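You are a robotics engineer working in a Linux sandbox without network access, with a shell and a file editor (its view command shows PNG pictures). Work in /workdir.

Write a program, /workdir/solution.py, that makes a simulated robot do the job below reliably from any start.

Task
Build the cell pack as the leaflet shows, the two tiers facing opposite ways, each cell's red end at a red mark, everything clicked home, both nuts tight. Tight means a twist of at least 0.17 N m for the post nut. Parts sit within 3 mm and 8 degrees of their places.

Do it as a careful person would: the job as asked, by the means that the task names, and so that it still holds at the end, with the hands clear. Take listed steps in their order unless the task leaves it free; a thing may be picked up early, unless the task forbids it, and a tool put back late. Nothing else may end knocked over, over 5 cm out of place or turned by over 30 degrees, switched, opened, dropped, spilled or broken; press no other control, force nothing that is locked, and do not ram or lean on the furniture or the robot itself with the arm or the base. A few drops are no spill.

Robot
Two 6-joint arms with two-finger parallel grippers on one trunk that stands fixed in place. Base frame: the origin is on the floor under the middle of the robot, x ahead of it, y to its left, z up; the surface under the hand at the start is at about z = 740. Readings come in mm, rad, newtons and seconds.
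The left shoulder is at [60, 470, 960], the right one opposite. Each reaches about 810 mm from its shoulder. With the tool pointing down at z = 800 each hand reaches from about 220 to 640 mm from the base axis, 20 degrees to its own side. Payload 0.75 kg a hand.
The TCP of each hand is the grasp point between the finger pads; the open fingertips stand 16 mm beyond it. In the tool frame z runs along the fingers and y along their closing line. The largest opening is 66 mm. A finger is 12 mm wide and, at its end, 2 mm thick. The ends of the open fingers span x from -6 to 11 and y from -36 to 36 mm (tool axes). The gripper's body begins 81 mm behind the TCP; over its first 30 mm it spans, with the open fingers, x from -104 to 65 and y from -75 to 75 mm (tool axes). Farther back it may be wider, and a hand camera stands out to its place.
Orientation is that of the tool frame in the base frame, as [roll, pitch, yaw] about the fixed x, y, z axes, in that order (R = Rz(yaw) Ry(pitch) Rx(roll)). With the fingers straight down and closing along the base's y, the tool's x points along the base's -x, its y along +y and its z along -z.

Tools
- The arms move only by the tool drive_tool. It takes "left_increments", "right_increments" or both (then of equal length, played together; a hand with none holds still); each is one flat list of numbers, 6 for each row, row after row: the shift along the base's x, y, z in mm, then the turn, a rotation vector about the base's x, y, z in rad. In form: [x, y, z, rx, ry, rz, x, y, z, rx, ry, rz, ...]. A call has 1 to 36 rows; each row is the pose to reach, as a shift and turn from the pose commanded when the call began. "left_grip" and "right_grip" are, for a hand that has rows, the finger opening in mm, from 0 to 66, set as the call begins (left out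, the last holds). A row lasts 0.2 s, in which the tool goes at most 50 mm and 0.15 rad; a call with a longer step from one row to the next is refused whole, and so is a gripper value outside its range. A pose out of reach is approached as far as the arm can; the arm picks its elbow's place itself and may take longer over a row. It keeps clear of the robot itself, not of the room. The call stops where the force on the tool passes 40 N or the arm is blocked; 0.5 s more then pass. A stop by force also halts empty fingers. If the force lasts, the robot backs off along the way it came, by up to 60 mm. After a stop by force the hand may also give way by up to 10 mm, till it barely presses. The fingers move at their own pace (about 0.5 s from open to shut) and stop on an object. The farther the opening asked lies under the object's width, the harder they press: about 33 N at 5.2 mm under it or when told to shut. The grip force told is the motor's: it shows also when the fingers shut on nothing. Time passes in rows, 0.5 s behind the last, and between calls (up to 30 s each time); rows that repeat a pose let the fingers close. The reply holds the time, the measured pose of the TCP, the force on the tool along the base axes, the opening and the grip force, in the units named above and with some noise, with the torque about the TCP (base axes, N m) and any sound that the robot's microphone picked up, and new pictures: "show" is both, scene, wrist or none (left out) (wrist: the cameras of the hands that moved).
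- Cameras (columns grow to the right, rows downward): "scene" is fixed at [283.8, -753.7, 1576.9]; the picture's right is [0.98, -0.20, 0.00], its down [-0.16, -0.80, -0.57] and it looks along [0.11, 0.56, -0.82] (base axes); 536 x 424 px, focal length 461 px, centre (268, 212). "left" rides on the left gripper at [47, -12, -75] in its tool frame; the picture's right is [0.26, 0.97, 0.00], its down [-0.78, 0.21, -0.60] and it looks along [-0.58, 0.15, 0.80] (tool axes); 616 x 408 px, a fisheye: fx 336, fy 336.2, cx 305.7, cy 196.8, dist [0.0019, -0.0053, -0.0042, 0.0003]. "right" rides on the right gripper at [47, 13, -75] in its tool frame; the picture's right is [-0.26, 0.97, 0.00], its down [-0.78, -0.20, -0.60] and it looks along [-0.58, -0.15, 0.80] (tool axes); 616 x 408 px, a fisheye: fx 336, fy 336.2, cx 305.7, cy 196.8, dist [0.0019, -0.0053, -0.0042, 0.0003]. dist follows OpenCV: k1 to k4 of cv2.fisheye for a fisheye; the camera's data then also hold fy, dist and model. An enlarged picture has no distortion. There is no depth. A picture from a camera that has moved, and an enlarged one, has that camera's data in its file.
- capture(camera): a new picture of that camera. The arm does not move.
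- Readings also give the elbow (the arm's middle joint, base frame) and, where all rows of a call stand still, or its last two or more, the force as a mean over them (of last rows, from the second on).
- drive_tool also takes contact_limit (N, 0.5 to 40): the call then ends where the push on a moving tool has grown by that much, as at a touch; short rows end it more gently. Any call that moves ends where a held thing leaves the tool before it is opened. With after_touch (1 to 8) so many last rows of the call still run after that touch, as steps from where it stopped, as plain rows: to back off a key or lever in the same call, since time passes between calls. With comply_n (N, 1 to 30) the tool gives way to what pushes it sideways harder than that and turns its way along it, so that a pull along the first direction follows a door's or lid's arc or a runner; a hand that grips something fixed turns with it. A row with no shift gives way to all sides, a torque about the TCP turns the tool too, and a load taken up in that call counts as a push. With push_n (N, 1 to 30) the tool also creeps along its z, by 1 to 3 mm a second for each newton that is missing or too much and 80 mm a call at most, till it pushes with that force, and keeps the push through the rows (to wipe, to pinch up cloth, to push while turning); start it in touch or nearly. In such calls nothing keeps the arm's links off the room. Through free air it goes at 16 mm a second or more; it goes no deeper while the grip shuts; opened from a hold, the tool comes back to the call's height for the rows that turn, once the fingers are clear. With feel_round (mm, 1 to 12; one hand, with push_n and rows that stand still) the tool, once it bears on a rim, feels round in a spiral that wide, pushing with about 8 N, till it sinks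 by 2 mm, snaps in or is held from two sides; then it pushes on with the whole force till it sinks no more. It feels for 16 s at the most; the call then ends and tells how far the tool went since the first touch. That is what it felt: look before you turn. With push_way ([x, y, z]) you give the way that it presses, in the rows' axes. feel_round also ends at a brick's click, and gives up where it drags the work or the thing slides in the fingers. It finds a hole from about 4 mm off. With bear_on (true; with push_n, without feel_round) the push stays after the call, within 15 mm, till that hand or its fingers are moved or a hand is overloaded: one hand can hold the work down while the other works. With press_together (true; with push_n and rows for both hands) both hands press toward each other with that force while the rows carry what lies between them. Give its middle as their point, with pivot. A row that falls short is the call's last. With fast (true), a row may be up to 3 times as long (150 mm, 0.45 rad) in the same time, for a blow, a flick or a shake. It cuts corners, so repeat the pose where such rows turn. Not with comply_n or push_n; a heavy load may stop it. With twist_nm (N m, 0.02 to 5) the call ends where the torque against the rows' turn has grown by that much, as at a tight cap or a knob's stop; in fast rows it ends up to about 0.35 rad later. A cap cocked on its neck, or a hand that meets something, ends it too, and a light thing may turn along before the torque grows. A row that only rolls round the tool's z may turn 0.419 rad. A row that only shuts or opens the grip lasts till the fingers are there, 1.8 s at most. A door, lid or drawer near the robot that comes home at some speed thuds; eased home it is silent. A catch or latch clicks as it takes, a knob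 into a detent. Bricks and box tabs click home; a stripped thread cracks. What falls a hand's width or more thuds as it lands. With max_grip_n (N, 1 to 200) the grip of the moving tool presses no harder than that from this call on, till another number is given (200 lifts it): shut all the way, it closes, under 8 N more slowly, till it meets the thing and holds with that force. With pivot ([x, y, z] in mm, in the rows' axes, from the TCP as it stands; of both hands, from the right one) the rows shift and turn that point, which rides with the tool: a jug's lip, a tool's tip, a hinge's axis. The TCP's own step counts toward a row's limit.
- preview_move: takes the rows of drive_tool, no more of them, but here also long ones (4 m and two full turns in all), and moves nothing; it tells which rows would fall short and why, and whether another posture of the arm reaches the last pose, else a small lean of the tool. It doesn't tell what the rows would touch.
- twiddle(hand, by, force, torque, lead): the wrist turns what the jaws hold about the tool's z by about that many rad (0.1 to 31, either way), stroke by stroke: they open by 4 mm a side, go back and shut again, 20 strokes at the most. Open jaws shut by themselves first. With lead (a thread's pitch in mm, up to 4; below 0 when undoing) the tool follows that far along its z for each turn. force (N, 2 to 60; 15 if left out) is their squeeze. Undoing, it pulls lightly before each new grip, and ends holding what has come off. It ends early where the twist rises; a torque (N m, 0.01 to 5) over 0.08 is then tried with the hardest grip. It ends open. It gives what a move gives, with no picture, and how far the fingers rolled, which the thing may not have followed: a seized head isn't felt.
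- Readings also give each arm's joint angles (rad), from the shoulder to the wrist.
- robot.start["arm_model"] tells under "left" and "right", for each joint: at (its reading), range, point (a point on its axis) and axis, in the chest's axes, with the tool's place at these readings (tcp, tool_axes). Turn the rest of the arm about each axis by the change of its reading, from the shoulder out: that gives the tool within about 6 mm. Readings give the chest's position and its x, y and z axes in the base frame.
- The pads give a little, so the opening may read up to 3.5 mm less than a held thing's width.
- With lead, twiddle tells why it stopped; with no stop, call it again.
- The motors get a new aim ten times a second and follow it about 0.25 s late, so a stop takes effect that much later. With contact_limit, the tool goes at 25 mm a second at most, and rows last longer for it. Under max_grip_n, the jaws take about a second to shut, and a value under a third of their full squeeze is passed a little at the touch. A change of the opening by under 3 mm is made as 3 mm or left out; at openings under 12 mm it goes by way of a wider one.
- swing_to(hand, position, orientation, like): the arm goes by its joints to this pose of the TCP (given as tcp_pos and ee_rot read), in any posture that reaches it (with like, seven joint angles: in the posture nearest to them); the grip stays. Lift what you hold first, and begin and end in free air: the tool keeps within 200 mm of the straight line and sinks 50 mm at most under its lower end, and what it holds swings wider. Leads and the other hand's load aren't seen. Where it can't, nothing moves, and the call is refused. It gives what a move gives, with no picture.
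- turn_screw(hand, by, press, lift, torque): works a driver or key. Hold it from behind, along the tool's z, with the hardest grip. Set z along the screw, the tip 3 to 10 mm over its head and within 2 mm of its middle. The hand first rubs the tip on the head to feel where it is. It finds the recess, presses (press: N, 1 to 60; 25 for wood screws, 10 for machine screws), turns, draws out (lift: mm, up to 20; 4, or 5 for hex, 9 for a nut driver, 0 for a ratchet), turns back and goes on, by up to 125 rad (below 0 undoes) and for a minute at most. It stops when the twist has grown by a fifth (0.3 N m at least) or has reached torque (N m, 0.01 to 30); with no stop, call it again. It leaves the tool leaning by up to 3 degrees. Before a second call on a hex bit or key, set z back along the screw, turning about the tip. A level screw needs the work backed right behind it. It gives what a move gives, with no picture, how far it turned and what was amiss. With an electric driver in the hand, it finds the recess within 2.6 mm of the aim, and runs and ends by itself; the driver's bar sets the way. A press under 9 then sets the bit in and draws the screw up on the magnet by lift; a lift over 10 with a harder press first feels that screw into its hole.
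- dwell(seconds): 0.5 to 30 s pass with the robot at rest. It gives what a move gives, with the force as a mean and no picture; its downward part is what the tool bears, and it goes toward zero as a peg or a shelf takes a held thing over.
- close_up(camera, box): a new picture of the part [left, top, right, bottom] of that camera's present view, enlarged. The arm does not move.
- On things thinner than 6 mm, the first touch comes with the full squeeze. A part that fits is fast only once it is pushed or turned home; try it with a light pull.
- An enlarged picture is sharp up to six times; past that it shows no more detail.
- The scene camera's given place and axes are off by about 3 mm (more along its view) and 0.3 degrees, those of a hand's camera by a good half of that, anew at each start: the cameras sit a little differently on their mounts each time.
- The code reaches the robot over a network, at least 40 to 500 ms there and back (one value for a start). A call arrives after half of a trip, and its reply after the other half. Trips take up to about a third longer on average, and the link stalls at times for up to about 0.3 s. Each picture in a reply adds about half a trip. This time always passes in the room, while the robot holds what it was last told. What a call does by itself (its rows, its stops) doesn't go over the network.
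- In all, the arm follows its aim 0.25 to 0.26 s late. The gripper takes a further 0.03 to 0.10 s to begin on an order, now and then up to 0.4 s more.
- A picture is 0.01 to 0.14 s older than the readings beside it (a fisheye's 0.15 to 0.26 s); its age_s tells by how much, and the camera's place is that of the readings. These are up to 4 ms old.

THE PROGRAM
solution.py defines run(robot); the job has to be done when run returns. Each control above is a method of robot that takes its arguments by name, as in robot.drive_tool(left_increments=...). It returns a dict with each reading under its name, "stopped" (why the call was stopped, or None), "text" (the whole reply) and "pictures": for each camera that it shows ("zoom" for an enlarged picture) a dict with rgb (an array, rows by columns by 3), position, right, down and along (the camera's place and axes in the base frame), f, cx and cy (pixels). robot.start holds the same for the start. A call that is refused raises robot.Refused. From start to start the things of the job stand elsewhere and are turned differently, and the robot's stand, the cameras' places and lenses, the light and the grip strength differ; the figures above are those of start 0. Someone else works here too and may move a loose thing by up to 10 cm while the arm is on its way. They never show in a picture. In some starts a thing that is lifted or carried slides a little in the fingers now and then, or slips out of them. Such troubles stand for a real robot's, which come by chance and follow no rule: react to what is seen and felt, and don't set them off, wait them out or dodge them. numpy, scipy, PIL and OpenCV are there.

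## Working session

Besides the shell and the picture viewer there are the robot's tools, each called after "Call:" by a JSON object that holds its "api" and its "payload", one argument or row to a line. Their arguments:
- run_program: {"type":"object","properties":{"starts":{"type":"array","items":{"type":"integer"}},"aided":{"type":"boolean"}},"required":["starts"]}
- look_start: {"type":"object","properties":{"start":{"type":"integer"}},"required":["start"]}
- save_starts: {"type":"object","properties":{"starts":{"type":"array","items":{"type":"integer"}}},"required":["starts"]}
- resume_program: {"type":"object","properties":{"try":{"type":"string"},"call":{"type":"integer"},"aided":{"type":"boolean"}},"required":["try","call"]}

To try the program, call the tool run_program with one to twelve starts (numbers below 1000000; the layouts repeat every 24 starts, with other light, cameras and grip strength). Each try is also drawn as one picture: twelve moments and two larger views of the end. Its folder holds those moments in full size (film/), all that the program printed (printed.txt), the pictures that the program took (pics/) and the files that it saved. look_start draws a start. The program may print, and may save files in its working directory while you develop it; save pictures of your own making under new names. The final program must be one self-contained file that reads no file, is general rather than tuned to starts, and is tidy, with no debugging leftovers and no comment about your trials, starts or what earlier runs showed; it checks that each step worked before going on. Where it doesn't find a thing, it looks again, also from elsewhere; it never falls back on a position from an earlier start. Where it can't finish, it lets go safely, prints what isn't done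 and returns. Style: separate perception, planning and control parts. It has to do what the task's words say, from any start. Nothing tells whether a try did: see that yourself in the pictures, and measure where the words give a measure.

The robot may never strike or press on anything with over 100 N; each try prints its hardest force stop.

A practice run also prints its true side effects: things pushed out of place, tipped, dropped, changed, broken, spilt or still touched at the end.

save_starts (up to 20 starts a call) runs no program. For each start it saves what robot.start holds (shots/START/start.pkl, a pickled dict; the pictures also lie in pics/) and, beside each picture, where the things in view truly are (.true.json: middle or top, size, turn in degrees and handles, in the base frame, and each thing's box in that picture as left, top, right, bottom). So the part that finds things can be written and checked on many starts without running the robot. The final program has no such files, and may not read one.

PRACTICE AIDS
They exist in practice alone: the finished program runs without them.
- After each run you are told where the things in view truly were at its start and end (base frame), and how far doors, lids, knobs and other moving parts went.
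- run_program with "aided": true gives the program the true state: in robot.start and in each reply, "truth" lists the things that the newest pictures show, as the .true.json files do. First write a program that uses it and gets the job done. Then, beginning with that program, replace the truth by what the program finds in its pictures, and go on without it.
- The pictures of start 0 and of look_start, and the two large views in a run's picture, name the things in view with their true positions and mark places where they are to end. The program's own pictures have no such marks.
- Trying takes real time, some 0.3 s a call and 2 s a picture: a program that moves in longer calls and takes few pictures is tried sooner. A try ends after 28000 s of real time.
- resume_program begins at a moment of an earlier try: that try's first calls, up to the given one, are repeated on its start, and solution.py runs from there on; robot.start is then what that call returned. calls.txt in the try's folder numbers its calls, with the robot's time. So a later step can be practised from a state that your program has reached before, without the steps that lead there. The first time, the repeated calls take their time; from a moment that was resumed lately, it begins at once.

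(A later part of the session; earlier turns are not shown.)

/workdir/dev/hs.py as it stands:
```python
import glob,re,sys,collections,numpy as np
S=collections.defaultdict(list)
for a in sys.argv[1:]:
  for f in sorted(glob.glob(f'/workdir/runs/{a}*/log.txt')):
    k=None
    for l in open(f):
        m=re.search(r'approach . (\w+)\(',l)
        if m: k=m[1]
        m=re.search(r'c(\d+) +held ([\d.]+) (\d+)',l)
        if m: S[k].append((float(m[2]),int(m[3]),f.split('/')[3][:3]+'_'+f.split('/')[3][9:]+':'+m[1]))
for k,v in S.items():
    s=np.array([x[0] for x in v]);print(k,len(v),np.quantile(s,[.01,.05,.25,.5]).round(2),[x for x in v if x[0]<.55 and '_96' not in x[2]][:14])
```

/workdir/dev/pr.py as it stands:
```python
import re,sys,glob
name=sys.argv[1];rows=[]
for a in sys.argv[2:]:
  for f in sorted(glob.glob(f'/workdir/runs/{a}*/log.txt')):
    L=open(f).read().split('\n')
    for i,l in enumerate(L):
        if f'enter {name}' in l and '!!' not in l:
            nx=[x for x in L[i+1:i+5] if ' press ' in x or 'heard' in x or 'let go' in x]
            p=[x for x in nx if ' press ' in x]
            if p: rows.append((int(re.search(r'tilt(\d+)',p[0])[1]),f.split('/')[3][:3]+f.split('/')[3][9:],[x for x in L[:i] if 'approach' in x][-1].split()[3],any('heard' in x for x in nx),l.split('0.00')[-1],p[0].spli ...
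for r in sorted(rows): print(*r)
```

```bash
cd /workdir; python3 dev/pf.py 'green fuse' 049 050 051 2>&1 | cut -c1-170; python3 dev/pr.py 'yellow fuse' 049 050 051 | cut -c1-150 | awk '{print $1,$2,$3,$4}' | paste -sd'|' 
```

```text
17 050 83 l NO  -1.0 -0.1( -4  3  0)|-1.6  0.7(  1 -1 19)|-3.2  3.3( -1  1 15)|-3.5  4.1(  1 -1  6)|-4.8  3.0(  3 -2  5)
42 051 99 l ok   0.2 -0.1(  3 -2 10)| 0.3 -0.1(  1 -1 14)|-0.9  3.5( -2  1 13)|-1.1  4.9( -0  0 -0)
44 051117 l ok   0.4  1.8( -0  1  9)| 0.5  2.0( -1  1 13)| 0.3  4.2( -3  2 13)|-0.1  6.3( -3  3 17)| 0.2  5.6(  0 -0  0)
45 050 84 r ok   0.3  0.9(  2  1  9)| 0.2  2.3(  0  0 12)| 0.4  2.4( -0 -0 17)|-1.3  6.1( -2 -1 16)|-1.8  6.5(  1  0  0)
46 050 90 l ok  -0.3  3.1(  2 -1 10)|-0.1  4.9( -1  1 10)|-0.2  7.5( -1  1 15)|-0.2  7.6(  0  0  0)
46 051103 r ok  -0.0  2.2(  2  1 11)|-0.1  2.8(  1 -0 14)|-0.3  6.0( -3 -2 14)|-0.7  7.8( -3 -2 19)|-0.8  7.3(  0  0  0)
46 051107 l NO  -2.2  0.9(  3 -2  9)|-2.4  1.1(  2 -1 16)|-3.3  2.7(  1 -0 18)|-4.4  5.1( -0  1 22)|-4.8  5.4(  0  0 -2)
46 051116 l ok   1.2  0.7(  2 -2 10)| 0.6  2.7( -1  1 12)|-1.3  6.3( -1  1 15)|-1.5  6.2(  0 -0 -0)
47 051109 r NO  -0.5  1.0(  2  1 10)|-0.6  3.3(  0 -0 13)|-1.4  3.6(  0 -1 18)|-2.3  4.3( -1 -2 21)|-2.2  3.5(  0  0  0)
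48 050 89 r ok  -0.6  0.7(  1  1  6)|-0.9  2.5( -1 -0 10)|-1.8  6.1( -2 -1 13)|-1.9  6.2(  0 -0  1)
49 050 77 l NO  -1.1  0.5(  2 -1  7)|-1.6  0.7(  1 -0 14)|-2.8  2.5(  1 -0 17)|-3.6  5.1( -0  1 19)|-3.2  4.6( -0 -0 -2)
49 051 96 r NO  -2.8  6.8( -1  0  3)|-10.5 18.5(  4  1  8)|-10.6 20.0( -1 -0 -1)
51 050 72 r ok  -2.0  1.8( -0  0  5)|-2.1  2.9( -2 -1 11)|-3.2  5.2( -1 -1 15)|-4.0  8.0( -2 -1 18)|-4.2  8.1( -1 -1  1)
51 050 78 r NO  -2.2  3.4( -1 -0  4)|-2.6  4.4( -1 -1 11)|-3.5  5.7( -1 -1 15)|-3.5  6.3( -2 -2 19)|-3.9  5.6(  0  0 -0)
53 050 73 l ok  -0.2  0.4( -1  1  5)|-0.2  0.7( -1  1 11)|-1.6  5.4( -3  2 12)|-1.4  5.1(  0 -0  1)
53 050 81 r ok  -0.2  2.4(  0 -0 10)| 0.1  3.6( -1 -1 12)| 0.1  4.4( -2 -1 15)| 0.3  7.7( -5 -2 14)| 0.7  7.9( -1 -0 -0)
54 051118 r NO  -0.3  3.3( -1 -1  8)|-0.2  4.1( -1 -1 12)|-0.6  4.9( -1 -1 16)|-1.2  6.3( -2 -1 19)|-1.1  6.1(  0  0 -1)
60 050 74 r ok   0.0  3.2( -0 -1 10)| 0.2  3.5( -1 -1 13)| 0.3  8.1( -4 -3 13)| 0.2  7.8(  0  0  0)
66 051111 r ok   0.2  0.9(  1  1  7)| 0.1  3.9( -1 -1 10)| 0.5  6.2( -3 -1 13)| 0.1  5.9(  0  0 -0)
68 051100 l ok  -0.1  1.3(  1 -1  8)| 0.4  3.0( -1  1 11)| 0.8  6.7( -3  2 12)| 0.2  6.4(  1 -0  0)
69 050 87 r ok  -0.4  2.7(  0  0  5)|-0.5  6.7( -1 -1  9)|-0.6  6.5(  0  0  0)
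70 051119 r ok   0.2  2.8(  1  1  7)| 0.4  5.2( -2 -1  9)| 0.7  7.6( -5 -3 12)| 0.6  7.3(  1  1 -0)
44 05073 l True|45 05078 l True|45 051103 l True|45 051111 r False|45 051117 l True|45 051118 r True|46 05074 r True|46 051109 r True|46 05199 r True|47 05089 r True|48 05196 r True|49 05077 l True|49 051100 l True|50 05072 r True|52 05081 l True|52 05085 r True|53 05084 r True|53 05087 r True|55 051116 r True|60 05090 r True|66 051107 r True|68 051119 r True|70 05083 r True
```

```bash
cd /workdir; cat src/d_arm.py; grep -n "green fuse\|gree(" -A0 runs/051_start118/log.txt | head; awk '/checkpoint yellow fuse/,/checkpoint green fuse/' runs/051_start118/log.txt | cut -c1-170 | head -70
```

```text
# =====================================================================================
# The robot: its hands' shape, its arms' kinematics and how their readings err
# =====================================================================================

TIP = np.array([3.6, 0.0, 16.2])
WIDEST = 66.0
DOWN = np.diag([-1.0, 1.0, -1.0])
UPPER_ARM, FOREARM, HAND_LENGTH = np.array([59.55, 0.0, 300.0]), 300.0, 199.7
JOINT_LOW = np.array([-3.054, -1.815, 0.45, -3.054, 0.2, -3.054])
JOINT_HIGH = np.array([3.054, 1.221, 3.106, 3.054, 2.199, 3.054])
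WRIST_REACH = 599.3

# An arm's errors and their usual sizes: joint offsets, sag under gravity, link lengths,
# the shift and tilt of its stand, the shift and turn of its camera.
OFFSETS, SAG, STRETCH, STAND, MOUNT = slice(0, 6), slice(6, 10), slice(10, 12), slice(12, 17), slice(17, 23)
ERROR_SIZES = np.r_[[2 * DEG] * 6, [0.6 * DEG] * 4, 2, 2, 3, 3, 3, [0.5 * DEG] * 2, [1.2] * 3, [0.2 * DEG] * 3]


def finger_points(side, gap, depths):
    """The corners of a finger's sections at some distances behind its tip, in the tool's frame."""
    return np.array([(x, side * (gap / 2 + y), TIP[2] - d) for d in depths
                     for x in (8.7 + 0.19 * d, -1.4 - 0.354 * d) for y in (0.1 * d - 0.2, min(1.3 + 0.46 * d, 27))])


def fingertip_shape(gap):
    solids = [Solid(finger_points(side, gap, (0, 42)), BLACK) for side in (-1, 1)]
    for solid in solids:
        solid.edges = solid.edges[solid.edges[:, :2, 2].max(1) > 0]
    return solids


def finger_shape(gap):
    """What the fingers hide from the hand's camera."""
    return [Solid(points, FINGER, traced=False) for side in (-1, 1)
            for points in (finger_points(side, gap, (0, 56, 85)),
                           corners((0, 32), side * (gap / 2 + np.array([5, 28])), (-46, -80)))]


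@lru_cache(maxsize=None)
def hand_cloud(narrow, wide):
    """Points on the fingertips at two openings, on the fingers' shanks, and on the hand's body."""
    tips = skin([Solid(finger_points(side, gap, (0, 18)), FINGER) for side in (-1, 1) for gap in {narrow, wide}], 2.0)
    shanks = skin(finger_shape(wide), 6.0)
    body = [box((-40, 40), (-75, 75), (-81, -130), FINGER), box((25, 66), (-30, 30), (-68, -110), FINGER),
            box((-104, -30), (-35, 35), (-85, -140), FINGER), box((-45, 45), (-45, 45), (-130, -230), FINGER)]
    return tips, shanks[shanks[:, 2] < TIP[2] - 18], skin(body, 20.0)


def turns(axis, angles):
    """Rotation matrices about one of the axes (0, 1 or 2), for an array of angles."""
    out = np.zeros(np.shape(angles) + (3, 3))
    a, b = (axis + 1) % 3, (axis + 2) % 3
    out[..., axis, axis] = 1
    out[..., a, a] = out[..., b, b] = np.cos(angles)
    out[..., b, a] = np.sin(angles)
    out[..., a, b] = -out[..., b, a]
    return out


def poses(places, rotations):
    out = np.zeros(np.broadcast_shapes(np.shape(places)[:-1], np.shape(rotations)[:-2]) + (4, 4))
    out[..., :3, :3], out[..., :3, 3], out[..., 3, 3] = rotations, places, 1
    return out


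class Arm:
    """One arm's kinematics. Joint angles are as read; all methods take arrays of them or of poses."""

    def __init__(self, side, given_mount):
        self.side, self.sign, self.given_mount = side, 1 if side == 'left' else -1, given_mount
        self.shoulder = np.array([60.0, 470.0 * self.sign, 960.0])
        self.errors = np.zeros(len(ERROR_SIZES))

    def chain(self, q, stretch=np.zeros(2)):
        """The tool's pose, and a point on each joint's axis and that axis."""
        swivel = turns(2, q[..., 0])
        upper, fore = swivel @ turns(1, q[..., 1]), swivel @ turns(1, q[..., 1] + q[..., 2])
        twisted = fore @ turns(2, q[..., 3])
        tool = twisted @ turns(1, q[..., 4]) @ turns(2, q[..., 5])
        elbow = self.shoulder + upper @ UPPER_ARM + upper[..., 2] * stretch[..., :1]
        wrist = elbow + fore[..., 2] * (FOREARM + stretch[..., 1:])
        shoulder = np.broadcast_to(self.shoulder, elbow.shape)
        return (poses(wrist + tool[..., 2] * HAND_LENGTH, tool),
                np.stack([shoulder, shoulder, elbow, wrist, wrist, wrist], -2),
                np.stack([swivel[..., 2], swivel[..., 1], swivel[..., 1], fore[..., 2], twisted[..., 1], tool[..., 2]], -2))

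    def read_pose(self, q):
        return self.chain(q)[0]

    def loads(self, q):
        """How hard gravity turns each joint, in units of the hand's weight at a forearm's length."""
        tool, points, axes = self.chain(q)
        masses = ((tool[..., :3, 3] - 100 * tool[..., :3, 2], 1.0, 5), (points[..., 3, :], 0.8, 2), (points[..., 2, :], 1.0, 1))
        levers = np.cross(-EZ, axes)
        return sum(weight * (levers * (at[..., None, :] - points)).sum(-1) * (np.arange(6) <= last)
                   for at, weight, last in masses) / FOREARM

    def true_pose(self, q, errors=None):
        errors = self.errors if errors is None else errors
        bent = q + errors[..., OFFSETS]
        bent[..., 1:5] += errors[..., SAG] * self.loads(q)[..., 1:5]
        stand = errors[..., STAND]
        lean = turns(0, stand[..., 3]) @ turns(1, stand[..., 4])
        return poses(stand[..., :3] + self.shoulder - lean @ self.shoulder, lean) @ self.chain(bent, errors[..., STRETCH])[0]

    def mount(self, errors=None):
        """The camera's true pose in the tool's frame."""
        off = (self.errors if errors is None else errors)[..., MOUNT]
        return self.given_mount @ poses(off[..., :3], turns(0, off[..., 3]) @ turns(1, off[..., 4]) @ turns(2, off[..., 5]))

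    def read_joints(self, tools):
        """The joint angles at which the tool reads as given; a pose beyond reach gives a straight arm."""
        wrist = tools[..., :3, 3] - HAND_LENGTH * tools[..., :3, 2] - self.shoulder
        upper, crook = np.linalg.norm(UPPER_ARM), np.arctan2(UPPER_ARM[0], UPPER_ARM[2])
        bend = np.arccos(np.clip(((wrist ** 2).sum(-1) - upper ** 2 - FOREARM ** 2) / (2 * upper * FOREARM), -1, 1))
        swivel = np.arctan2(wrist[..., 1], wrist[..., 0])
        lift = np.arctan2(np.hypot(wrist[..., 0], wrist[..., 1]), wrist[..., 2]) - crook \
            - np.arctan2(FOREARM * np.sin(bend), upper + FOREARM * np.cos(bend))
        m = turns(1, -(lift + bend + crook)) @ turns(2, -swivel) @ tools[..., :3, :3]
        return np.stack([swivel, lift, bend + crook, np.arctan2(m[..., 1, 2], m[..., 0, 2]),
                         np.arccos(np.clip(m[..., 2, 2], -1, 1)), np.arctan2(m[..., 2, 1], -m[..., 2, 0])], -1)

    def leaned(self, tools, most):
        """Poses that lean about the fingertips by what it takes to bring the wrist within its reach, but by no more than `most`."""
        along, lever = tools[..., :3, 2], HAND_LENGTH + TIP[2]
        wrist = tools[..., :3, 3] - HAND_LENGTH * along - self.shoulder
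        axis, lack = np.cross(along, unit(wrist)), np.linalg.norm(wrist, axis=-1, keepdims=True) - WRIST_REACH
        turn = unit(axis) * np.clip(lack / lever / (np.linalg.norm(axis, axis=-1, keepdims=True) + 1e-6), 0, most)
        turned = Rotation.from_rotvec(turn.reshape(-1, 3)).as_matrix().reshape(turn.shape + (3,)) @ tools[..., :3, :3]
        return poses(tools[..., :3, 3] + TIP[2] * (along - turned[..., 2]), turned)

    def joints(self, tools, rounds=3, lean=7 * DEG):
        """The joint angles to be read when the tool truly is at the given poses, or leans from them for lack of reach."""
        q = self.read_joints(tools)
        for _ in range(rounds):
            wanted = self.read_pose(q) @ np.linalg.inv(self.true_pose(q)) @ tools
            q = self.read_joints(self.leaned(wanted, lean) if lean else wanted)
        return q

    def slack(self, q):
        """The least distance of a joint from the end of its useful range."""
        return np.minimum(q - JOINT_LOW, JOINT_HIGH - q).min(-1)

    def rates(self, q, points):
        """How points that ride with the tool move with each joint: points by joints by 3, in mm for each rad."""
        tool, origins, axes = self.chain(q)
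        return np.cross(axes, apply(tool, points)[:, None] - origins)


class Calibration:
    """Estimates the arms' errors together with the places of the level parts that their cameras have seen."""

    def __init__(self, arms):
        self.arms, self.places, self.guesses, self.sightings = arms, [], [], []

    def add_place(self, guess):
        self.places.append(guess)
        self.guesses.append(guess)
        return len(self.places) - 1

    def add_sighting(self, arm, q, camera, fit, index):
        """A fit of the part at place `index`, or with neither q nor index of the arm's own fingertips."""
        floor = np.diag(np.square([0.05] * 3 + [0.05 * DEG] * 3 if q is None else [0.3] * 3 + [0.15 * DEG] * 3))
        weight = np.linalg.inv(np.linalg.inv(6 * fit.information + 1e-6 * np.eye(6)) + floor)
        self.sightings.append((arm, q, inv(camera) @ fit.place, weight, index))

    def solve(self, rounds=3):
        count = len(ERROR_SIZES)
        probes = np.vstack([np.zeros(count), np.diag(ERROR_SIZES) * 0.01])
        first = count * len(self.arms)
        sizes = np.r_[np.tile(ERROR_SIZES, len(self.arms)), np.tile([40, 40, 10 * DEG], len(self.places))]
        for _ in range(rounds):
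            state = np.concatenate([arm.errors for arm in self.arms]
                                   + [between(g, p)[[0, 1, 5]] for g, p in zip(self.guesses, self.places)])
            matrix, vector, misses = np.diag(1 / sizes ** 2), -state / sizes ** 2, []
            for arm, q, seen, weight, index in self.sightings:
                errors = arm.errors + probes
                found = arm.mount(errors) @ seen if q is None else arm.true_pose(q, errors) @ arm.mount(errors) @ seen
                turned = found[1:, :3, :3] @ found[0, :3, :3].T
                rate = np.zeros((6, len(sizes)))
                at = count * self.arms.index(arm)
                rate[:, at:at + count] = np.vstack([(found[1:, :3, 3] - found[0, :3, 3]).T,
                                                    turned[:, (2, 0, 1), (1, 2, 0)].T]) / (ERROR_SIZES * 0.01)
                if index is not None:
                    rate[(0, 1, 5), first + 3 * index + np.arange(3)] = -1
                miss = between(found[0], np.eye(4) if index is None else self.places[index])
                misses.append(miss @ weight @ miss)
                trusted = rate.T @ weight / (1 + misses[-1] / 15)
                matrix += trusted @ rate
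                vector += trusted @ miss
            step = np.linalg.solve(matrix, vector)
            for k, arm in enumerate(self.arms):
                arm.errors = arm.errors + step[count * k:count * (k + 1)]
            self.places = [nudge(p, np.r_[x, y, 0, 0, 0, yaw]) for p, (x, y, yaw) in zip(self.places, step[first:].reshape(-1, 3))]
        return misses
31:  284 c127 fuse(517 -355 760 y-2 e0) base(524 -84 759 y-2 e0) uppe(532 187 751 y179 e0) mat(480 -83 745 y-2 e0) cell(276 264 749 y44 e53) cell(458 251 759 y-111 e43) cell(383 171 759 y-87 e35) cell(371 96 759 y-1 e32) cell(435 150 759 y-37 e40) plug(431 64 755 y-101 e20) cell(267 143 749 y-135 e30) gree(381 -101 753 y14 e45) yell(436 -304 755 y36 e29) cell(295 -260 749 y100 e40) cell(327 -476 759 y156 e33) cell(360 -293 759 y-2 e53) cell(359 -331 759 y-2 e63) cell(358 -369 759 y-2 e59) cell(443 -587 749 y-0 e27) nut(416 -228 763 y0 e23) nut(409 -182 763 y-0 e18) cove(413 -14 762 y126 e0)
--
426: 1994 c1068 approach r gree(381 -101 753 y14 e45) cost 6.06 tilts 42 52 w 28.80 40.80 to green fuse
427: 2001 c1072   measure green fuse 0.99 228 [-0.07 -0.35  0.29  0.09 -0.19 -0.23]
--
437: 2049 c1103   enter green fuse [0. 0.] [6.8  6.92] aside 1.2 
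--
440: 2060 c1110   let go green fuse 27.80
441: 2062 c1111   released gree(479 -19 834 y88 e69) in pack [  0.55 -19.02  73.25   0.58  -2.3    0.53] gap 40.60
--
 1994 c1068 == checkpoint yellow fuse
 1994 c1068 approach r gree(381 -101 753 y14 e45) cost 6.06 tilts 42 52 w 28.80 40.80 to green fuse
 2001 c1072   measure green fuse 0.99 228 [-0.07 -0.35  0.29  0.09 -0.19 -0.23]
 2001 c1072   seen [ 0.5  -0.32  0.18 -4.57 -0.74  0.25] ok
 2012 c1079   grasp miss [-2.13 -0.18  1.3  -0.08  0.3   0.53] gap 27.80 33.60
 2024 c1086   held 0.84 108 [-0.5  -0.43 -0.1   1.23  0.16  0.31]
 2026 c1087   pack True [ 0.38 -0.2  -0.3  -0.01 -0.18 -0.13] [479.48  -0.22 750.35]
 2030 c1090   held 0.76 93 [-1.51  0.02  2.64  0.3  -1.21  0.1 ]
 2033 c1091   pack True [-0.09  0.18  0.15  0.02  0.12  0.01] [479.39  -0.04 750.5 ]
 2044 c1099   align 0.75 -> 0.51 in 8, above 6.8
 2046 c1100   sink 13.81 [ -0.95  -1.69 -11.08] F [-2.5, -7.3, 5.3]
 2049 c1103   held 0.92 70 [ 0.28 -0.13  0.    0.37  0.02  0.08]
 2049 c1103   enter green fuse [0. 0.] [6.8  6.92] aside 1.2 
 2059 c1108   press 21 [-0.81  0.1   0.53] from [0.97 0.64 6.86] tilt54 [ 3.  2. 26.]
 2060 c1110   held 0.93 72 [ 1.66 -0.09  0.23  0.32  2.87 -0.09]
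 2060 c1110   let go green fuse 27.80
 2062 c1111   released gree(479 -19 834 y88 e69) in pack [  0.55 -19.02  73.25   0.58  -2.3    0.53] gap 40.60
 2070 c1116   pack True [-0.51 -0.06 -0.07 -0.07  0.16  0.1 ] [478.88  -0.1  750.43]
 2072 c1117   align 0.67 -> 0.67 in 0, above 5.9
 2074 c1118   sink 7.86 [ 0.8   0.78 -2.67] F [-15.2, -18.6, 3.8]
 2084 c1123 STOPPED drive_tool stopped in row 5 (right hand): the force on the tool passed its limit at 40 N (the readings are from after the
 2085 c1124   press 26 [0.01 0.92 8.13] from [0.86 1.32 5.19] tilt15 [11. 12.  4.]
 2099 c1131   pack True [ 0.61 -0.71 -0.12  0.13 -0.27 -0.13] [479.49  -0.81 750.3 ]
 2099 c1132   seated green fuse 0.99 172 [-0.1  -0.16  4.33  0.75  0.25 -0.26]
 2106 c1135   pack True [-0.25  0.32  0.06  0.02  0.22  0.37] [479.25  -0.49 750.37]
 2108 c1136   align 0.82 -> 0.82 in 0, above 5.6
 2110 c1137   sink 7.58 [ 0.02  0.32 -2.62] F [-15.5, -17.4, 3.0]
 2114 c1139 STOPPED drive_tool stopped in row 2 (right hand): the force on the tool passed its limit at 52 N (the readings are from after the
 2115 c1140   press 42 [-0.45  0.56  6.34] from [-0.01  0.63  4.96] tilt15 [9. 9. 4.]
 2124 c1146   unsteady 2
 2125 c1147   pack True [ 0.34 -0.11  0.3  -0.03 -0.26 -0.31] [479.59  -0.6  750.67]
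 2125 c1148   seated green fuse 0.86 139 [ 0.04 -0.21  2.98  1.18 -0.19 -0.23]
 2131 c1151   pack True [-0.25 -0.27 -0.29 -0.06  0.2   0.32] [479.34  -0.87 750.37]
 2134 c1152   align 1.12 -> 1.12 in 0, above 5.9
 2136 c1153   sink 7.85 [ 0.05 -0.   -3.66] F [-15.4, -16.4, 4.4]
 2139 c1155 STOPPED drive_tool stopped in row 3 (right hand): the force on the tool passed its limit at 47 N (the readings are from after the
 2141 c1156   press 50 [0.04 0.25 4.73] from [-0.37  0.73  4.19] tilt15 [-3. -4.  1.]
 2150 c1162   pack True [ 0.01 -0.03  0.04  0.06 -0.17 -0.29] [479.34  -0.9  750.41]
 2150 c1163   seated green fuse 0.94 158 [ 0.07 -0.35  2.66  3.2  -0.21 -0.45]
 2150 c1163 FAILED the green fuse is not home
 2160 c1169   pack True [-0.01  0.13 -0.12  0.07 -0.37  0.16] [479.33  -0.77 750.29]
 2166 c1172   pack True [-0.24 -0.24  0.05 -0.07  0.62  0.2 ] [479.09  -1.01 750.33]
 2168 c1173   align 0.61 -> 0.61 in 0, above 3.9
 2170 c1174   sink 5.94 [ 1.12  0.29 -2.17] F [13.1, 14.2, 10.3]
 2179 c1179 STOPPED drive_tool stopped in row 3 (right hand): the force on the tool passed its limit at 40 N (the readings are from after the
 2180 c1180   press 26 [0.71 1.29 7.68] from [1.01 0.64 3.77] tilt15 [10.  8.  3.]
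 2189 c1186   pack True [ 0.09 -0.07  0.06  0.01 -0.3  -0.39] [479.18  -1.08 750.39]
 2189 c1187   seated green fuse 0.95 162 [ 0.09 -0.32  2.44  3.04 -0.23 -0.45]
 2196 c1190   pack True [-0.24  0.32  0.1   0.05  0.34  0.3 ] [478.93  -0.75 750.49]
 2201 c1193   align 1.92 -> 0.89 in 2, above 5.2
 2202 c1194   sink 7.16 [ 0.37 -0.18 -3.26] F [-11.4, -13.0, 1.4]
 2205 c1196 STOPPED drive_tool stopped in row 2 (right hand): the force on the tool passed its limit at 44 N (the readings are from after the
 2207 c1197   press 42 [1.86 1.3  7.3 ] from [ 0.61 -0.28  3.9 ] tilt15 [ 9. 10.  4.]
 2216 c1203   pack True [ 0.12 -0.1  -0.12 -0.01 -0.3  -0.3 ] [479.05  -0.85 750.37]
 2216 c1204   seated green fuse 0.93 145 [ 0.1  -0.24  2.07  2.92 -0.21 -0.4 ]
 2222 c1207   pack True [ 0.08 -0.31 -0.07 -0.04  0.25  0.26] [479.13  -1.16 750.3 ]
 2225 c1208   align 0.59 -> 0.59 in 0, above 6.0
 2227 c1209   sink 8.05 [-0.26 -0.57 -5.02] F [-14.2, -16.7, 2.5]
 2230 c1211 STOPPED drive_tool stopped in row 3 (right hand): the force on the tool passed its limit at 45 N (the readings are from after the
 2232 c1212   press 50 [1.21 1.7  7.  ] from [-0.1   0.08  3.03] tilt15 [-6. -7. -1.]
 2240 c1218   pack True [-0.16  0.04  0.08  0.01 -0.27 -0.2 ] [478.96  -1.12 750.38]
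 2240 c1219   seated green fuse 0.99 168 [ 0.07 -0.35  2.13  2.88 -0.4  -0.45]
 2240 c1219 FAILED the green fuse is not home
 2251 c1226   unsteady 2
 2251 c1226   pack True [ 0.25  0.02 -0.04  0.07 -0.34  0.08] [479.21  -1.1  750.34]
 2257 c1229   pack True [-0.61 -0.11  0.14 -0.05  0.62  0.15] [478.61  -1.21 750.48]
 2260 c1230   align 1.02 -> 1.02 in 0, above 4.6
 2262 c1231   sink 6.64 [ 0.22  0.03 -3.63] F [-15.9, -17.7, 2.4]
 2271 c1236 STOPPED drive_tool stopped in row 5 (right hand): the force on the tool passed its limit at 40 N (the readings are from after the
 2273 c1237   press 26 [2.1  1.35 7.24] from [ 0.8  -0.34  3.01] tilt15 [-3. -4. -0.]
```

```bash
cd /workdir; awk '/checkpoint yellow fuse/,/checkpoint green fuse/' runs/051_start118/log.txt | grep -v "pack True\|align\|sink" | cut -c1-140 | tail -n +34; for s in 109 107; do echo $s; awk '/checkpoint yellow fuse/,/checkpoint green fuse/' runs/051_start$s/log.txt | grep -v "pack True\|align\|sink" | cut -c1-140; done; awk '/checkpoint right nut/,/checkpoint yellow fuse/' runs/051_start111/log.txt | grep -v "pack True\|align\|sink" | cut -c1-140
```

```text
 2240 c1219 FAILED the green fuse is not home
 2251 c1226   unsteady 2
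 2271 c1236 STOPPED drive_tool stopped in row 5 (right hand): the force on the tool passed its limit at 40 N (the readings are from after th
 2273 c1237   press 26 [2.1  1.35 7.24] from [ 0.8  -0.34  3.01] tilt15 [-3. -4. -0.]
 2281 c1244   seated green fuse 0.96 152 [ 0.07 -0.31  1.97  2.85 -0.39 -0.41]
 2301 c1255   press 42 [-0.84 -0.17  2.64] from [0.08 0.8  3.52] tilt15 [-1. -2. 36.]
 2310 c1262   seated green fuse 0.97 161 [ 0.02 -0.24  1.24  2.51 -0.39 -0.43]
 2324 c1269 STOPPED drive_tool stopped in row 3 (right hand): the force on the tool passed its limit at 43 N (the readings are from after th
 2325 c1270   press 50 [0.9  0.08 3.41] from [ 0.47 -0.29  1.86] tilt15 [-3. -3.  0.]
 2334 c1277   seated green fuse 0.97 163 [ 0.3   0.04  2.55  2.39 -1.23 -0.23]
 2334 c1277 FAILED the green fuse is not home
 2363 c1293 STOPPED drive_tool stopped in row 3 (right hand): the force on the tool passed its limit at 40 N (the readings are from after th
 2365 c1294   press 26 [1.19 1.04 5.1 ] from [ 0.35 -0.36  2.11] tilt15 [-1. -4.  2.]
 2373 c1301   seated green fuse 1.00 169 [-0.02 -0.27  1.17  2.42 -0.53 -0.45]
 2387 c1308   text ['heard: snap']
 2389 c1309   press 11 [-0.26 -0.35  2.16] from [-0.03 -0.54  2.31] tilt15 [13. 15. 19.]
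 2392 c1311 == checkpoint green fuse
109
 1750 c1074 == checkpoint yellow fuse
 1750 c1074 approach r gree(387 -110 754 y-29 e57) cost 8.64 tilts 31 30 w 32.80 38.80 to [ 330.   -184.9   744.45]
 1757 c1078   measure green fuse 0.95 283 [-0.33 -0.12 -0.37 -1.89  1.52 -0.26]
 1757 c1078   seen [-0.36 -0.31 -0.64 -3.4   1.83 -0.38] ok
 1765 c1081   grasp miss [ 0.09 -0.87 -1.9  -0.3   0.09 -0.05] gap 31.70 33.20
 1776 c1087   held 0.90 198 [ 0.18 -0.14 -0.5   0.91 -1.57  0.06]
 1781 c1090   let go green fuse 31.70
 1782 c1091   released gree(328 -176 744 y180 e80) in pack [-174.24 -194.21   -5.85  -70.62   69.18   70.75] gap 44.70
 1784 c1093 approach r gree(328 -176 744 y180 e80) cost 3.66 tilts 45 45 w 28.80 40.80 to green fuse
 1791 c1097   measure green fuse 0.97 165 [ 0.12 -0.58 -0.68 -0.08 -0.66 -0.  ]
 1791 c1097   seen [ 0.12 -0.58 -0.68 -0.08 -0.66 -0.  ] ok
 1797 c1101   grasp miss [-0.33 -0.6   0.11  0.08 -0.17 -0.15] gap 27.80 33.60
 1814 c1108   held 0.99 48 [-0.22  0.03 -0.02  0.03  0.84 -0.21]
 1818 c1112   held 0.79 61 [-1.58 -0.8   2.71 -0.18 -2.5  -0.08]
 1825 c1117   held 0.98 65 [-0.01  0.01 -0.03 -0.16 -0.07 -0.15]
 1825 c1117   enter green fuse [0. 0.] [4.95 4.9 ] aside 1.4 
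 1833 c1122   press 21 [-1.81  0.44  1.37] from [0.62 1.25 4.93] tilt47 [ 9. 10. 24.]
 1834 c1124   held 0.75 64 [ 1.63 -0.11  0.16 -0.24 -0.76  0.35]
 1834 c1124   let go green fuse 27.80
 1836 c1125   released gree(508 -17 835 y88 e80) in pack [ -0.51 -18.5   74.06   0.39   0.82  -0.2 ] gap 40.80
 1854 c1137 STOPPED drive_tool stopped in row 5 (right hand): the force on the tool passed its limit at 40 N (the readings are from after th
 1856 c1138   press 26 [-0.18 -0.4   8.03] from [0.6  0.39 6.01] tilt22 [-12. -15.  -3.]
 1868 c1146   seated green fuse 0.99 170 [ 0.24 -0.61  4.08  1.83 -1.22 -0.16]
 1881 c1154 STOPPED drive_tool stopped in row 3 (right hand): the force on the tool passed its limit at 41 N (the readings are from after th
 1883 c1155   press 42 [ 1.92  1.92 10.03] from [2.37 0.59 4.92] tilt23 [-14. -15.  -2.]
 1890 c1162   seated green fuse 0.96 164 [ 0.21 -0.52  3.99  0.85 -0.31  0.04]
 1902 c1169 STOPPED drive_tool stopped in row 3 (right hand): the force on the tool passed its limit at 47 N (the readings are from after th
 1903 c1170   press 50 [ 1.48  0.92 11.62] from [0.39 0.22 4.65] tilt22 [-13. -15.  -2.]
 1910 c1177   seated green fuse 0.99 138 [ 0.29 -0.74  3.58  3.6   0.05 -0.15]
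 1910 c1177 FAILED the green fuse is not home
 1933 c1192 STOPPED drive_tool stopped in row 4 (right hand): the force on the tool passed its limit at 40 N (the readings are from after th
 1934 c1193   press 21 [ 0.45  2.82 10.36] from [0.14 0.65 4.16] tilt22 [-14. -16.  -3.]
 1941 c1200   seated green fuse 1.00 139 [ 0.35 -0.67  2.94  3.43 -0.73 -0.16]
 1952 c1207 STOPPED drive_tool stopped in row 3 (right hand): the force on the tool passed its limit at 40 N (the readings are from after th
 1954 c1208   press 42 [0.61 1.36 7.22] from [0.68 0.28 4.36] tilt23 [-14. -14.  -2.]
 1961 c1215   seated green fuse 1.00 141 [ 0.31 -0.55  2.32  2.82 -0.97 -0.14]
 1972 c1222 STOPPED drive_tool stopped in row 3 (right hand): the force on the tool passed its limit at 40 N (the readings are from after th
 1974 c1223   press 50 [0.47 1.69 7.29] from [0.84 0.88 3.16] tilt22 [-13. -15.  -2.]
 1980 c1230   seated green fuse 1.00 145 [ 0.39 -0.64  1.93  3.21 -1.08 -0.2 ]
 1980 c1230 FAILED the green fuse is not home
 2008 c1249 STOPPED drive_tool stopped in row 5 (right hand): the force on the tool passed its limit at 40 N (the readings are from after th
 2010 c1250   press 26 [-0.59  0.92  7.09] from [-0.14  0.74  3.22] tilt22 [-14. -15.  -3.]
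 2016 c1257   seated green fuse 1.00 146 [ 0.35 -0.62  1.89  3.13 -0.88 -0.15]
 2022 c1261   unsteady 2
 2029 c1265 STOPPED drive_tool stopped in row 3 (right hand): the force on the tool passed its limit at 40 N (the readings are from after th
 2030 c1266   press 42 [0.26 1.36 6.53] from [ 0.56 -0.21  2.93] tilt22 [-14. -13.  -2.]
 2037 c1273   seated green fuse 1.00 146 [ 0.34 -0.58  1.57  2.86 -0.86 -0.13]
 2050 c1281 STOPPED drive_tool stopped in row 3 (right hand): the force on the tool passed its limit at 47 N (the readings are from after th
 2051 c1282   press 50 [1.67 1.51 8.44] from [ 0.75 -0.96  2.31] tilt22 [-12. -13.   1.]
 2057 c1289   seated green fuse 1.00 146 [ 0.35 -0.53  1.3   2.67 -1.06 -0.14]
 2057 c1289 FAILED the green fuse is not home
 2084 c1307 STOPPED drive_tool stopped in row 2 (right hand): the force on the tool passed its limit at 40 N (the readings are from after th
 2085 c1308   press 26 [ 2.2   2.96 12.61] from [0.9  0.37 2.49] tilt22 [-13. -15.  -3.]
 2092 c1315   seated green fuse 1.00 145 [ 0.41 -0.67  0.94  2.9  -1.22 -0.16]
 2104 c1322 STOPPED drive_tool stopped in row 3 (right hand): the force on the tool passed its limit at 40 N (the readings are from after th
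 2105 c1323   press 42 [0.59 0.81 6.53] from [ 0.32 -0.48  2.36] tilt23 [-16. -16.  -1.]
 2113 c1330   seated green fuse 1.00 145 [ 0.34 -0.58  1.15  2.57 -0.79 -0.12]
 2124 c1337 STOPPED drive_tool stopped in row 3 (right hand): the force on the tool passed its limit at 47 N (the readings are from after th
 2125 c1338   press 50 [0.74 1.59 8.14] from [-0.73 -0.82  1.75] tilt22 [ 3.  4. 18.]
 2132 c1345   seated green fuse 1.00 146 [ 0.35 -0.56  1.08  2.28 -0.65 -0.04]
 2132 c1345 FAILED the green fuse is not home
 2155 c1360 STOPPED drive_tool stopped in row 5 (right hand): the force on the tool passed its limit at 40 N (the readings are from after th
 2156 c1361   press 21 [-0.61  0.6   5.37] from [0.03 0.59 1.63] tilt22 [-14. -14.  -3.]
 2163 c1368   seated green fuse 1.00 151 [ 0.36 -0.55  0.64  2.66 -1.2  -0.17]
 2174 c1374   text ['heard: snap']
 2176 c1375   press 11 [ 0.53 -0.72  1.97] from [ 0.88 -0.41  1.97] tilt22 [14. 14. 18.]
 2178 c1377 == checkpoint green fuse
107
 1919 c1131 == checkpoint yellow fuse
 1919 c1131 approach l gree(365 135 753 y179 e55) cost 4.01 tilts 46 45 w 28.80 40.80 to green fuse
 1932 c1137   measure green fuse 0.99 213 [ 0.04  2.64  1.54  1.7   0.33 -0.24]
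 1932 c1137   seen [ 0.34 -0.36  2.06  1.63 -1.14  0.42] ok
 1940 c1142   grasp miss [-0.38 -1.13 -0.24  0.25  0.02 -0.35] gap 27.70 32.90
 1950 c1148   held 0.91 58 [ 2.79 -0.01  0.4  -0.56  1.17 -0.27]
 1955 c1152   held 0.98 68 [ 0.04 -0.02  0.07  0.11  3.62  0.06]
 1962 c1156   press 3 [0.46 0.38 3.48] from [ 0.47 -0.26  5.27] tilt40 [-9. 14.  6.]
 1980 c1157   text ['the left tool went since the first touch: [-0.8, 1.3, -3.9]']
 1981 c1158   !feel [ 0.68  0.79 -5.18 -2.72 -1.93  1.2 ]
 1984 c1161   held 0.97 108 [-1.02  0.52 -0.53 -0.58 -5.33  0.47]
 1984 c1161   enter green fuse [0. 0.] [5.27 5.04] aside 0.2 
 1992 c1166   press 21 [-2.76  0.09  0.34] from [-0.2  -0.11  5.15] tilt46 [ 17. -22.  25.]
 1993 c1168   held 0.99 65 [ 3.57  0.1  -0.9  -0.25  3.68 -0.06]
 1993 c1168   let go green fuse 27.70
 1994 c1169   released gree(522 -24 836 y84 e40) in pack [ -0.78 -19.14  75.05  -0.34  -3.26  -0.12] gap 40.70
 2022 c1184 STOPPED drive_tool stopped in row 3 (right hand): the force on the tool passed its limit at 40 N (the readings are from after th
 2024 c1185   press 26 [0.69 0.51 7.46] from [0.79 0.97 3.62] tilt23 [2. 0. 2.]
 2032 c1192   seated green fuse 0.99 167 [ 0.17 -0.39  1.81  2.49 -0.3  -0.24]
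 2044 c1199 STOPPED drive_tool stopped in row 3 (right hand): the force on the tool passed its limit at 40 N (the readings are from after th
 2045 c1200   press 42 [0.96 1.68 5.97] from [0.11 0.43 3.04] tilt22 [-12. -12.  -2.]
 2053 c1207   seated green fuse 1.00 168 [ 0.18 -0.44  0.83  2.33 -0.61 -0.32]
 2064 c1213   text ['heard: snap']
 2065 c1214   press 11 [ 0.33 -0.45  1.87] from [ 0.5  -0.26  2.17] tilt23 [15. 16. 16.]
 2068 c1216 == checkpoint green fuse
 2068 c984 == checkpoint right nut
 2068 c984 approach r yell(486 -175 755 y-180 e55) cost 2.42 tilts 1 0 w 28.80 40.80 to [330.   -91.1  744.45]
 2076 c988   measure yellow fuse 0.85 312 [-0.21 -0.44  0.3   2.44  0.42  0.31]
 2076 c988   seen [ 0.16 -0.19  0.27 -1.24  0.39 -0.51] ok
 2084 c991   grasp miss [-1.06  0.13 -1.06 -0.19 -0.01  0.12] gap 27.70 32.50
 2099 c998   held 0.79 215 [-0.13 -0.07  0.25 -0.03 -0.65  0.12]
 2107 c1001   let go yellow fuse 27.70
 2108 c1002   released yell(329 -103 745 y0 e68) in pack [-136.5   -92.92   -5.15   69.98   68.61  -70.58] gap 40.70
 2112 c1004 approach r yell(329 -103 745 y0 e68) cost 2.46 tilts 45 45 w 28.80 40.80 to yellow fuse
 2123 c1009   measure yellow fuse 1.00 227 [-0.17 -0.21  0.16  0.09 -0.07 -0.17]
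 2123 c1009   seen [-0.65 -0.5  -0.39  0.15 -0.27 -0.05] ok
 2130 c1012   grasp miss [-0.48  1.64  0.28  0.34  0.13  0.35] gap 27.70 33.10
 2143 c1018   held 1.00 120 [-0.01 -0.15 -0.18  0.51  0.14  0.16]
 2151 c1022   unsteady 2
 2151 c1023   held 1.00 120 [-0.   -0.01 -0.01  0.03  0.02  0.01]
 2181 c1041   press 3 [-0.33 -0.17  1.78] from [-0.1  -0.99  3.21] tilt45 [5. 8. 9.]
 2184 c1044   held 1.00 120 [-0.03  0.05 -0.03 -0.1  -0.12 -0.05]
 2184 c1044   enter yellow fuse [0. 0.] [7.84 7.88] aside 0.2 
 2195 c1049   press 21 [-1.55 -0.55  1.71] from [0.05 0.19 7.86] tilt45 [ 5.  7. 25.]
 2196 c1051   held 1.00 121 [ 0.94 -0.06  0.34  0.11  3.35  0.04]
 2196 c1051   let go yellow fuse 27.70
 2199 c1052   released yell(461 22 835 y92 e56) in pack [-0.67 18.46 73.66  0.41 -2.97 -0.05] gap 40.70
 2228 c1064   text ['heard: snap']
 2229 c1065   press 16 [-0.38  1.28  1.65] from [-0.18 -0.34  2.63] tilt15 [ 4. -5. 21.]
 2232 c1067 == checkpoint yellow fuse
```

```bash
cd /workdir; cat dev/ed.py; grep -n "used_up" src/*.py; python3 dev/hs.py 049 050 051 | cut -c1-200 | head -30; python3 dev/pr.py plug 049 050 051 | awk '{print $1,$2,$3,$4,$(NF-11)}' | paste -sd'|'; grep -n "def unit" -A3 src/a_geometry.py
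```

```text
def sub(f,a,b,n=1):
    f=f if '/' in f else [g for g in __import__('glob').glob('/workdir/src/*.py') if g.split('/')[-1].startswith(f)][0]
    s=open(f).read();assert a in s,(f,a);open(f,'w').write(s.replace(a,b,n))
def cut(f,a,b,new):
    "replace from the text a up to (not including) the text b; b None = end"
    f=f if '/' in f else [g for g in __import__('glob').glob('/workdir/src/*.py') if g.split('/')[-1].startswith(f)][0]
    s=open(f).read();i=s.index(a);j=len(s) if b is None else s.index(b,i+1);open(f,'w').write(s[:i]+new+s[j:])
src/e_world.py:107:    def used_up(self, kind):
src/f_find.py:189:            kinds = [kind for kind in alike if not self.world.used_up(kind)]
src/j_job.py:169:        if self.world.used_up(seat.kind):
cell 306 [0.76 0.79 0.84 0.91] []
plug 111 [0.64 0.84 0.91 0.97] []
uppe 87 [0.83 0.85 0.88 0.9 ] []
cove 129 [0.48 0.6  0.73 0.81] [(0.51, 25, '051_100:1098'), (0.51, 25, '051_100:1102'), (0.51, 61, '051_103:181'), (0.45, 30, '051_109:1443'), (0.47, 53, '051_99:1052')]
fuse 69 [0.83 0.84 0.86 0.88] []
nut 176 [0.49 0.56 0.75 0.79] [(0.53, 114, '050_73:847'), (0.51, 107, '050_73:852'), (0.37, 84, '050_84:736'), (0.49, 81, '050_90:209'), (0.54, 122, '051_103:731'), (0.54, 133, '051_107:760'), (0.49, 
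yell 83 [0.58 0.75 0.89 0.99] []
gree 104 [0.08 0.09 0.82 0.92] []
44 05078 l False [-19.86|45 05073 r True 0.14|45 05081 r True [-0.08|45 05083 r True -0.26|45 05089 r True [-0.79|45 05090 r True 1.|45 051100 r True 0.19|45 051116 r True [-0.35|45 051117 r True 0.35|45 05199 r True -0.23|46 051109 l True -0.04|46 051119 r True [-0.01|47 05074 r True [-0.39|52 051118 r True -0.12|53 051107 r True 0.1|60 05077 l True [-1.46|61 05072 r True -0.01|67 05087 r True 6|69 05084 r True 11|69 051111 l True 0.04|70 051103 l True -0.2
17:def unit(v):
18-    return v / np.maximum(np.linalg.norm(v, axis=-1, keepdims=True), 1e-12)
19-
20-
```

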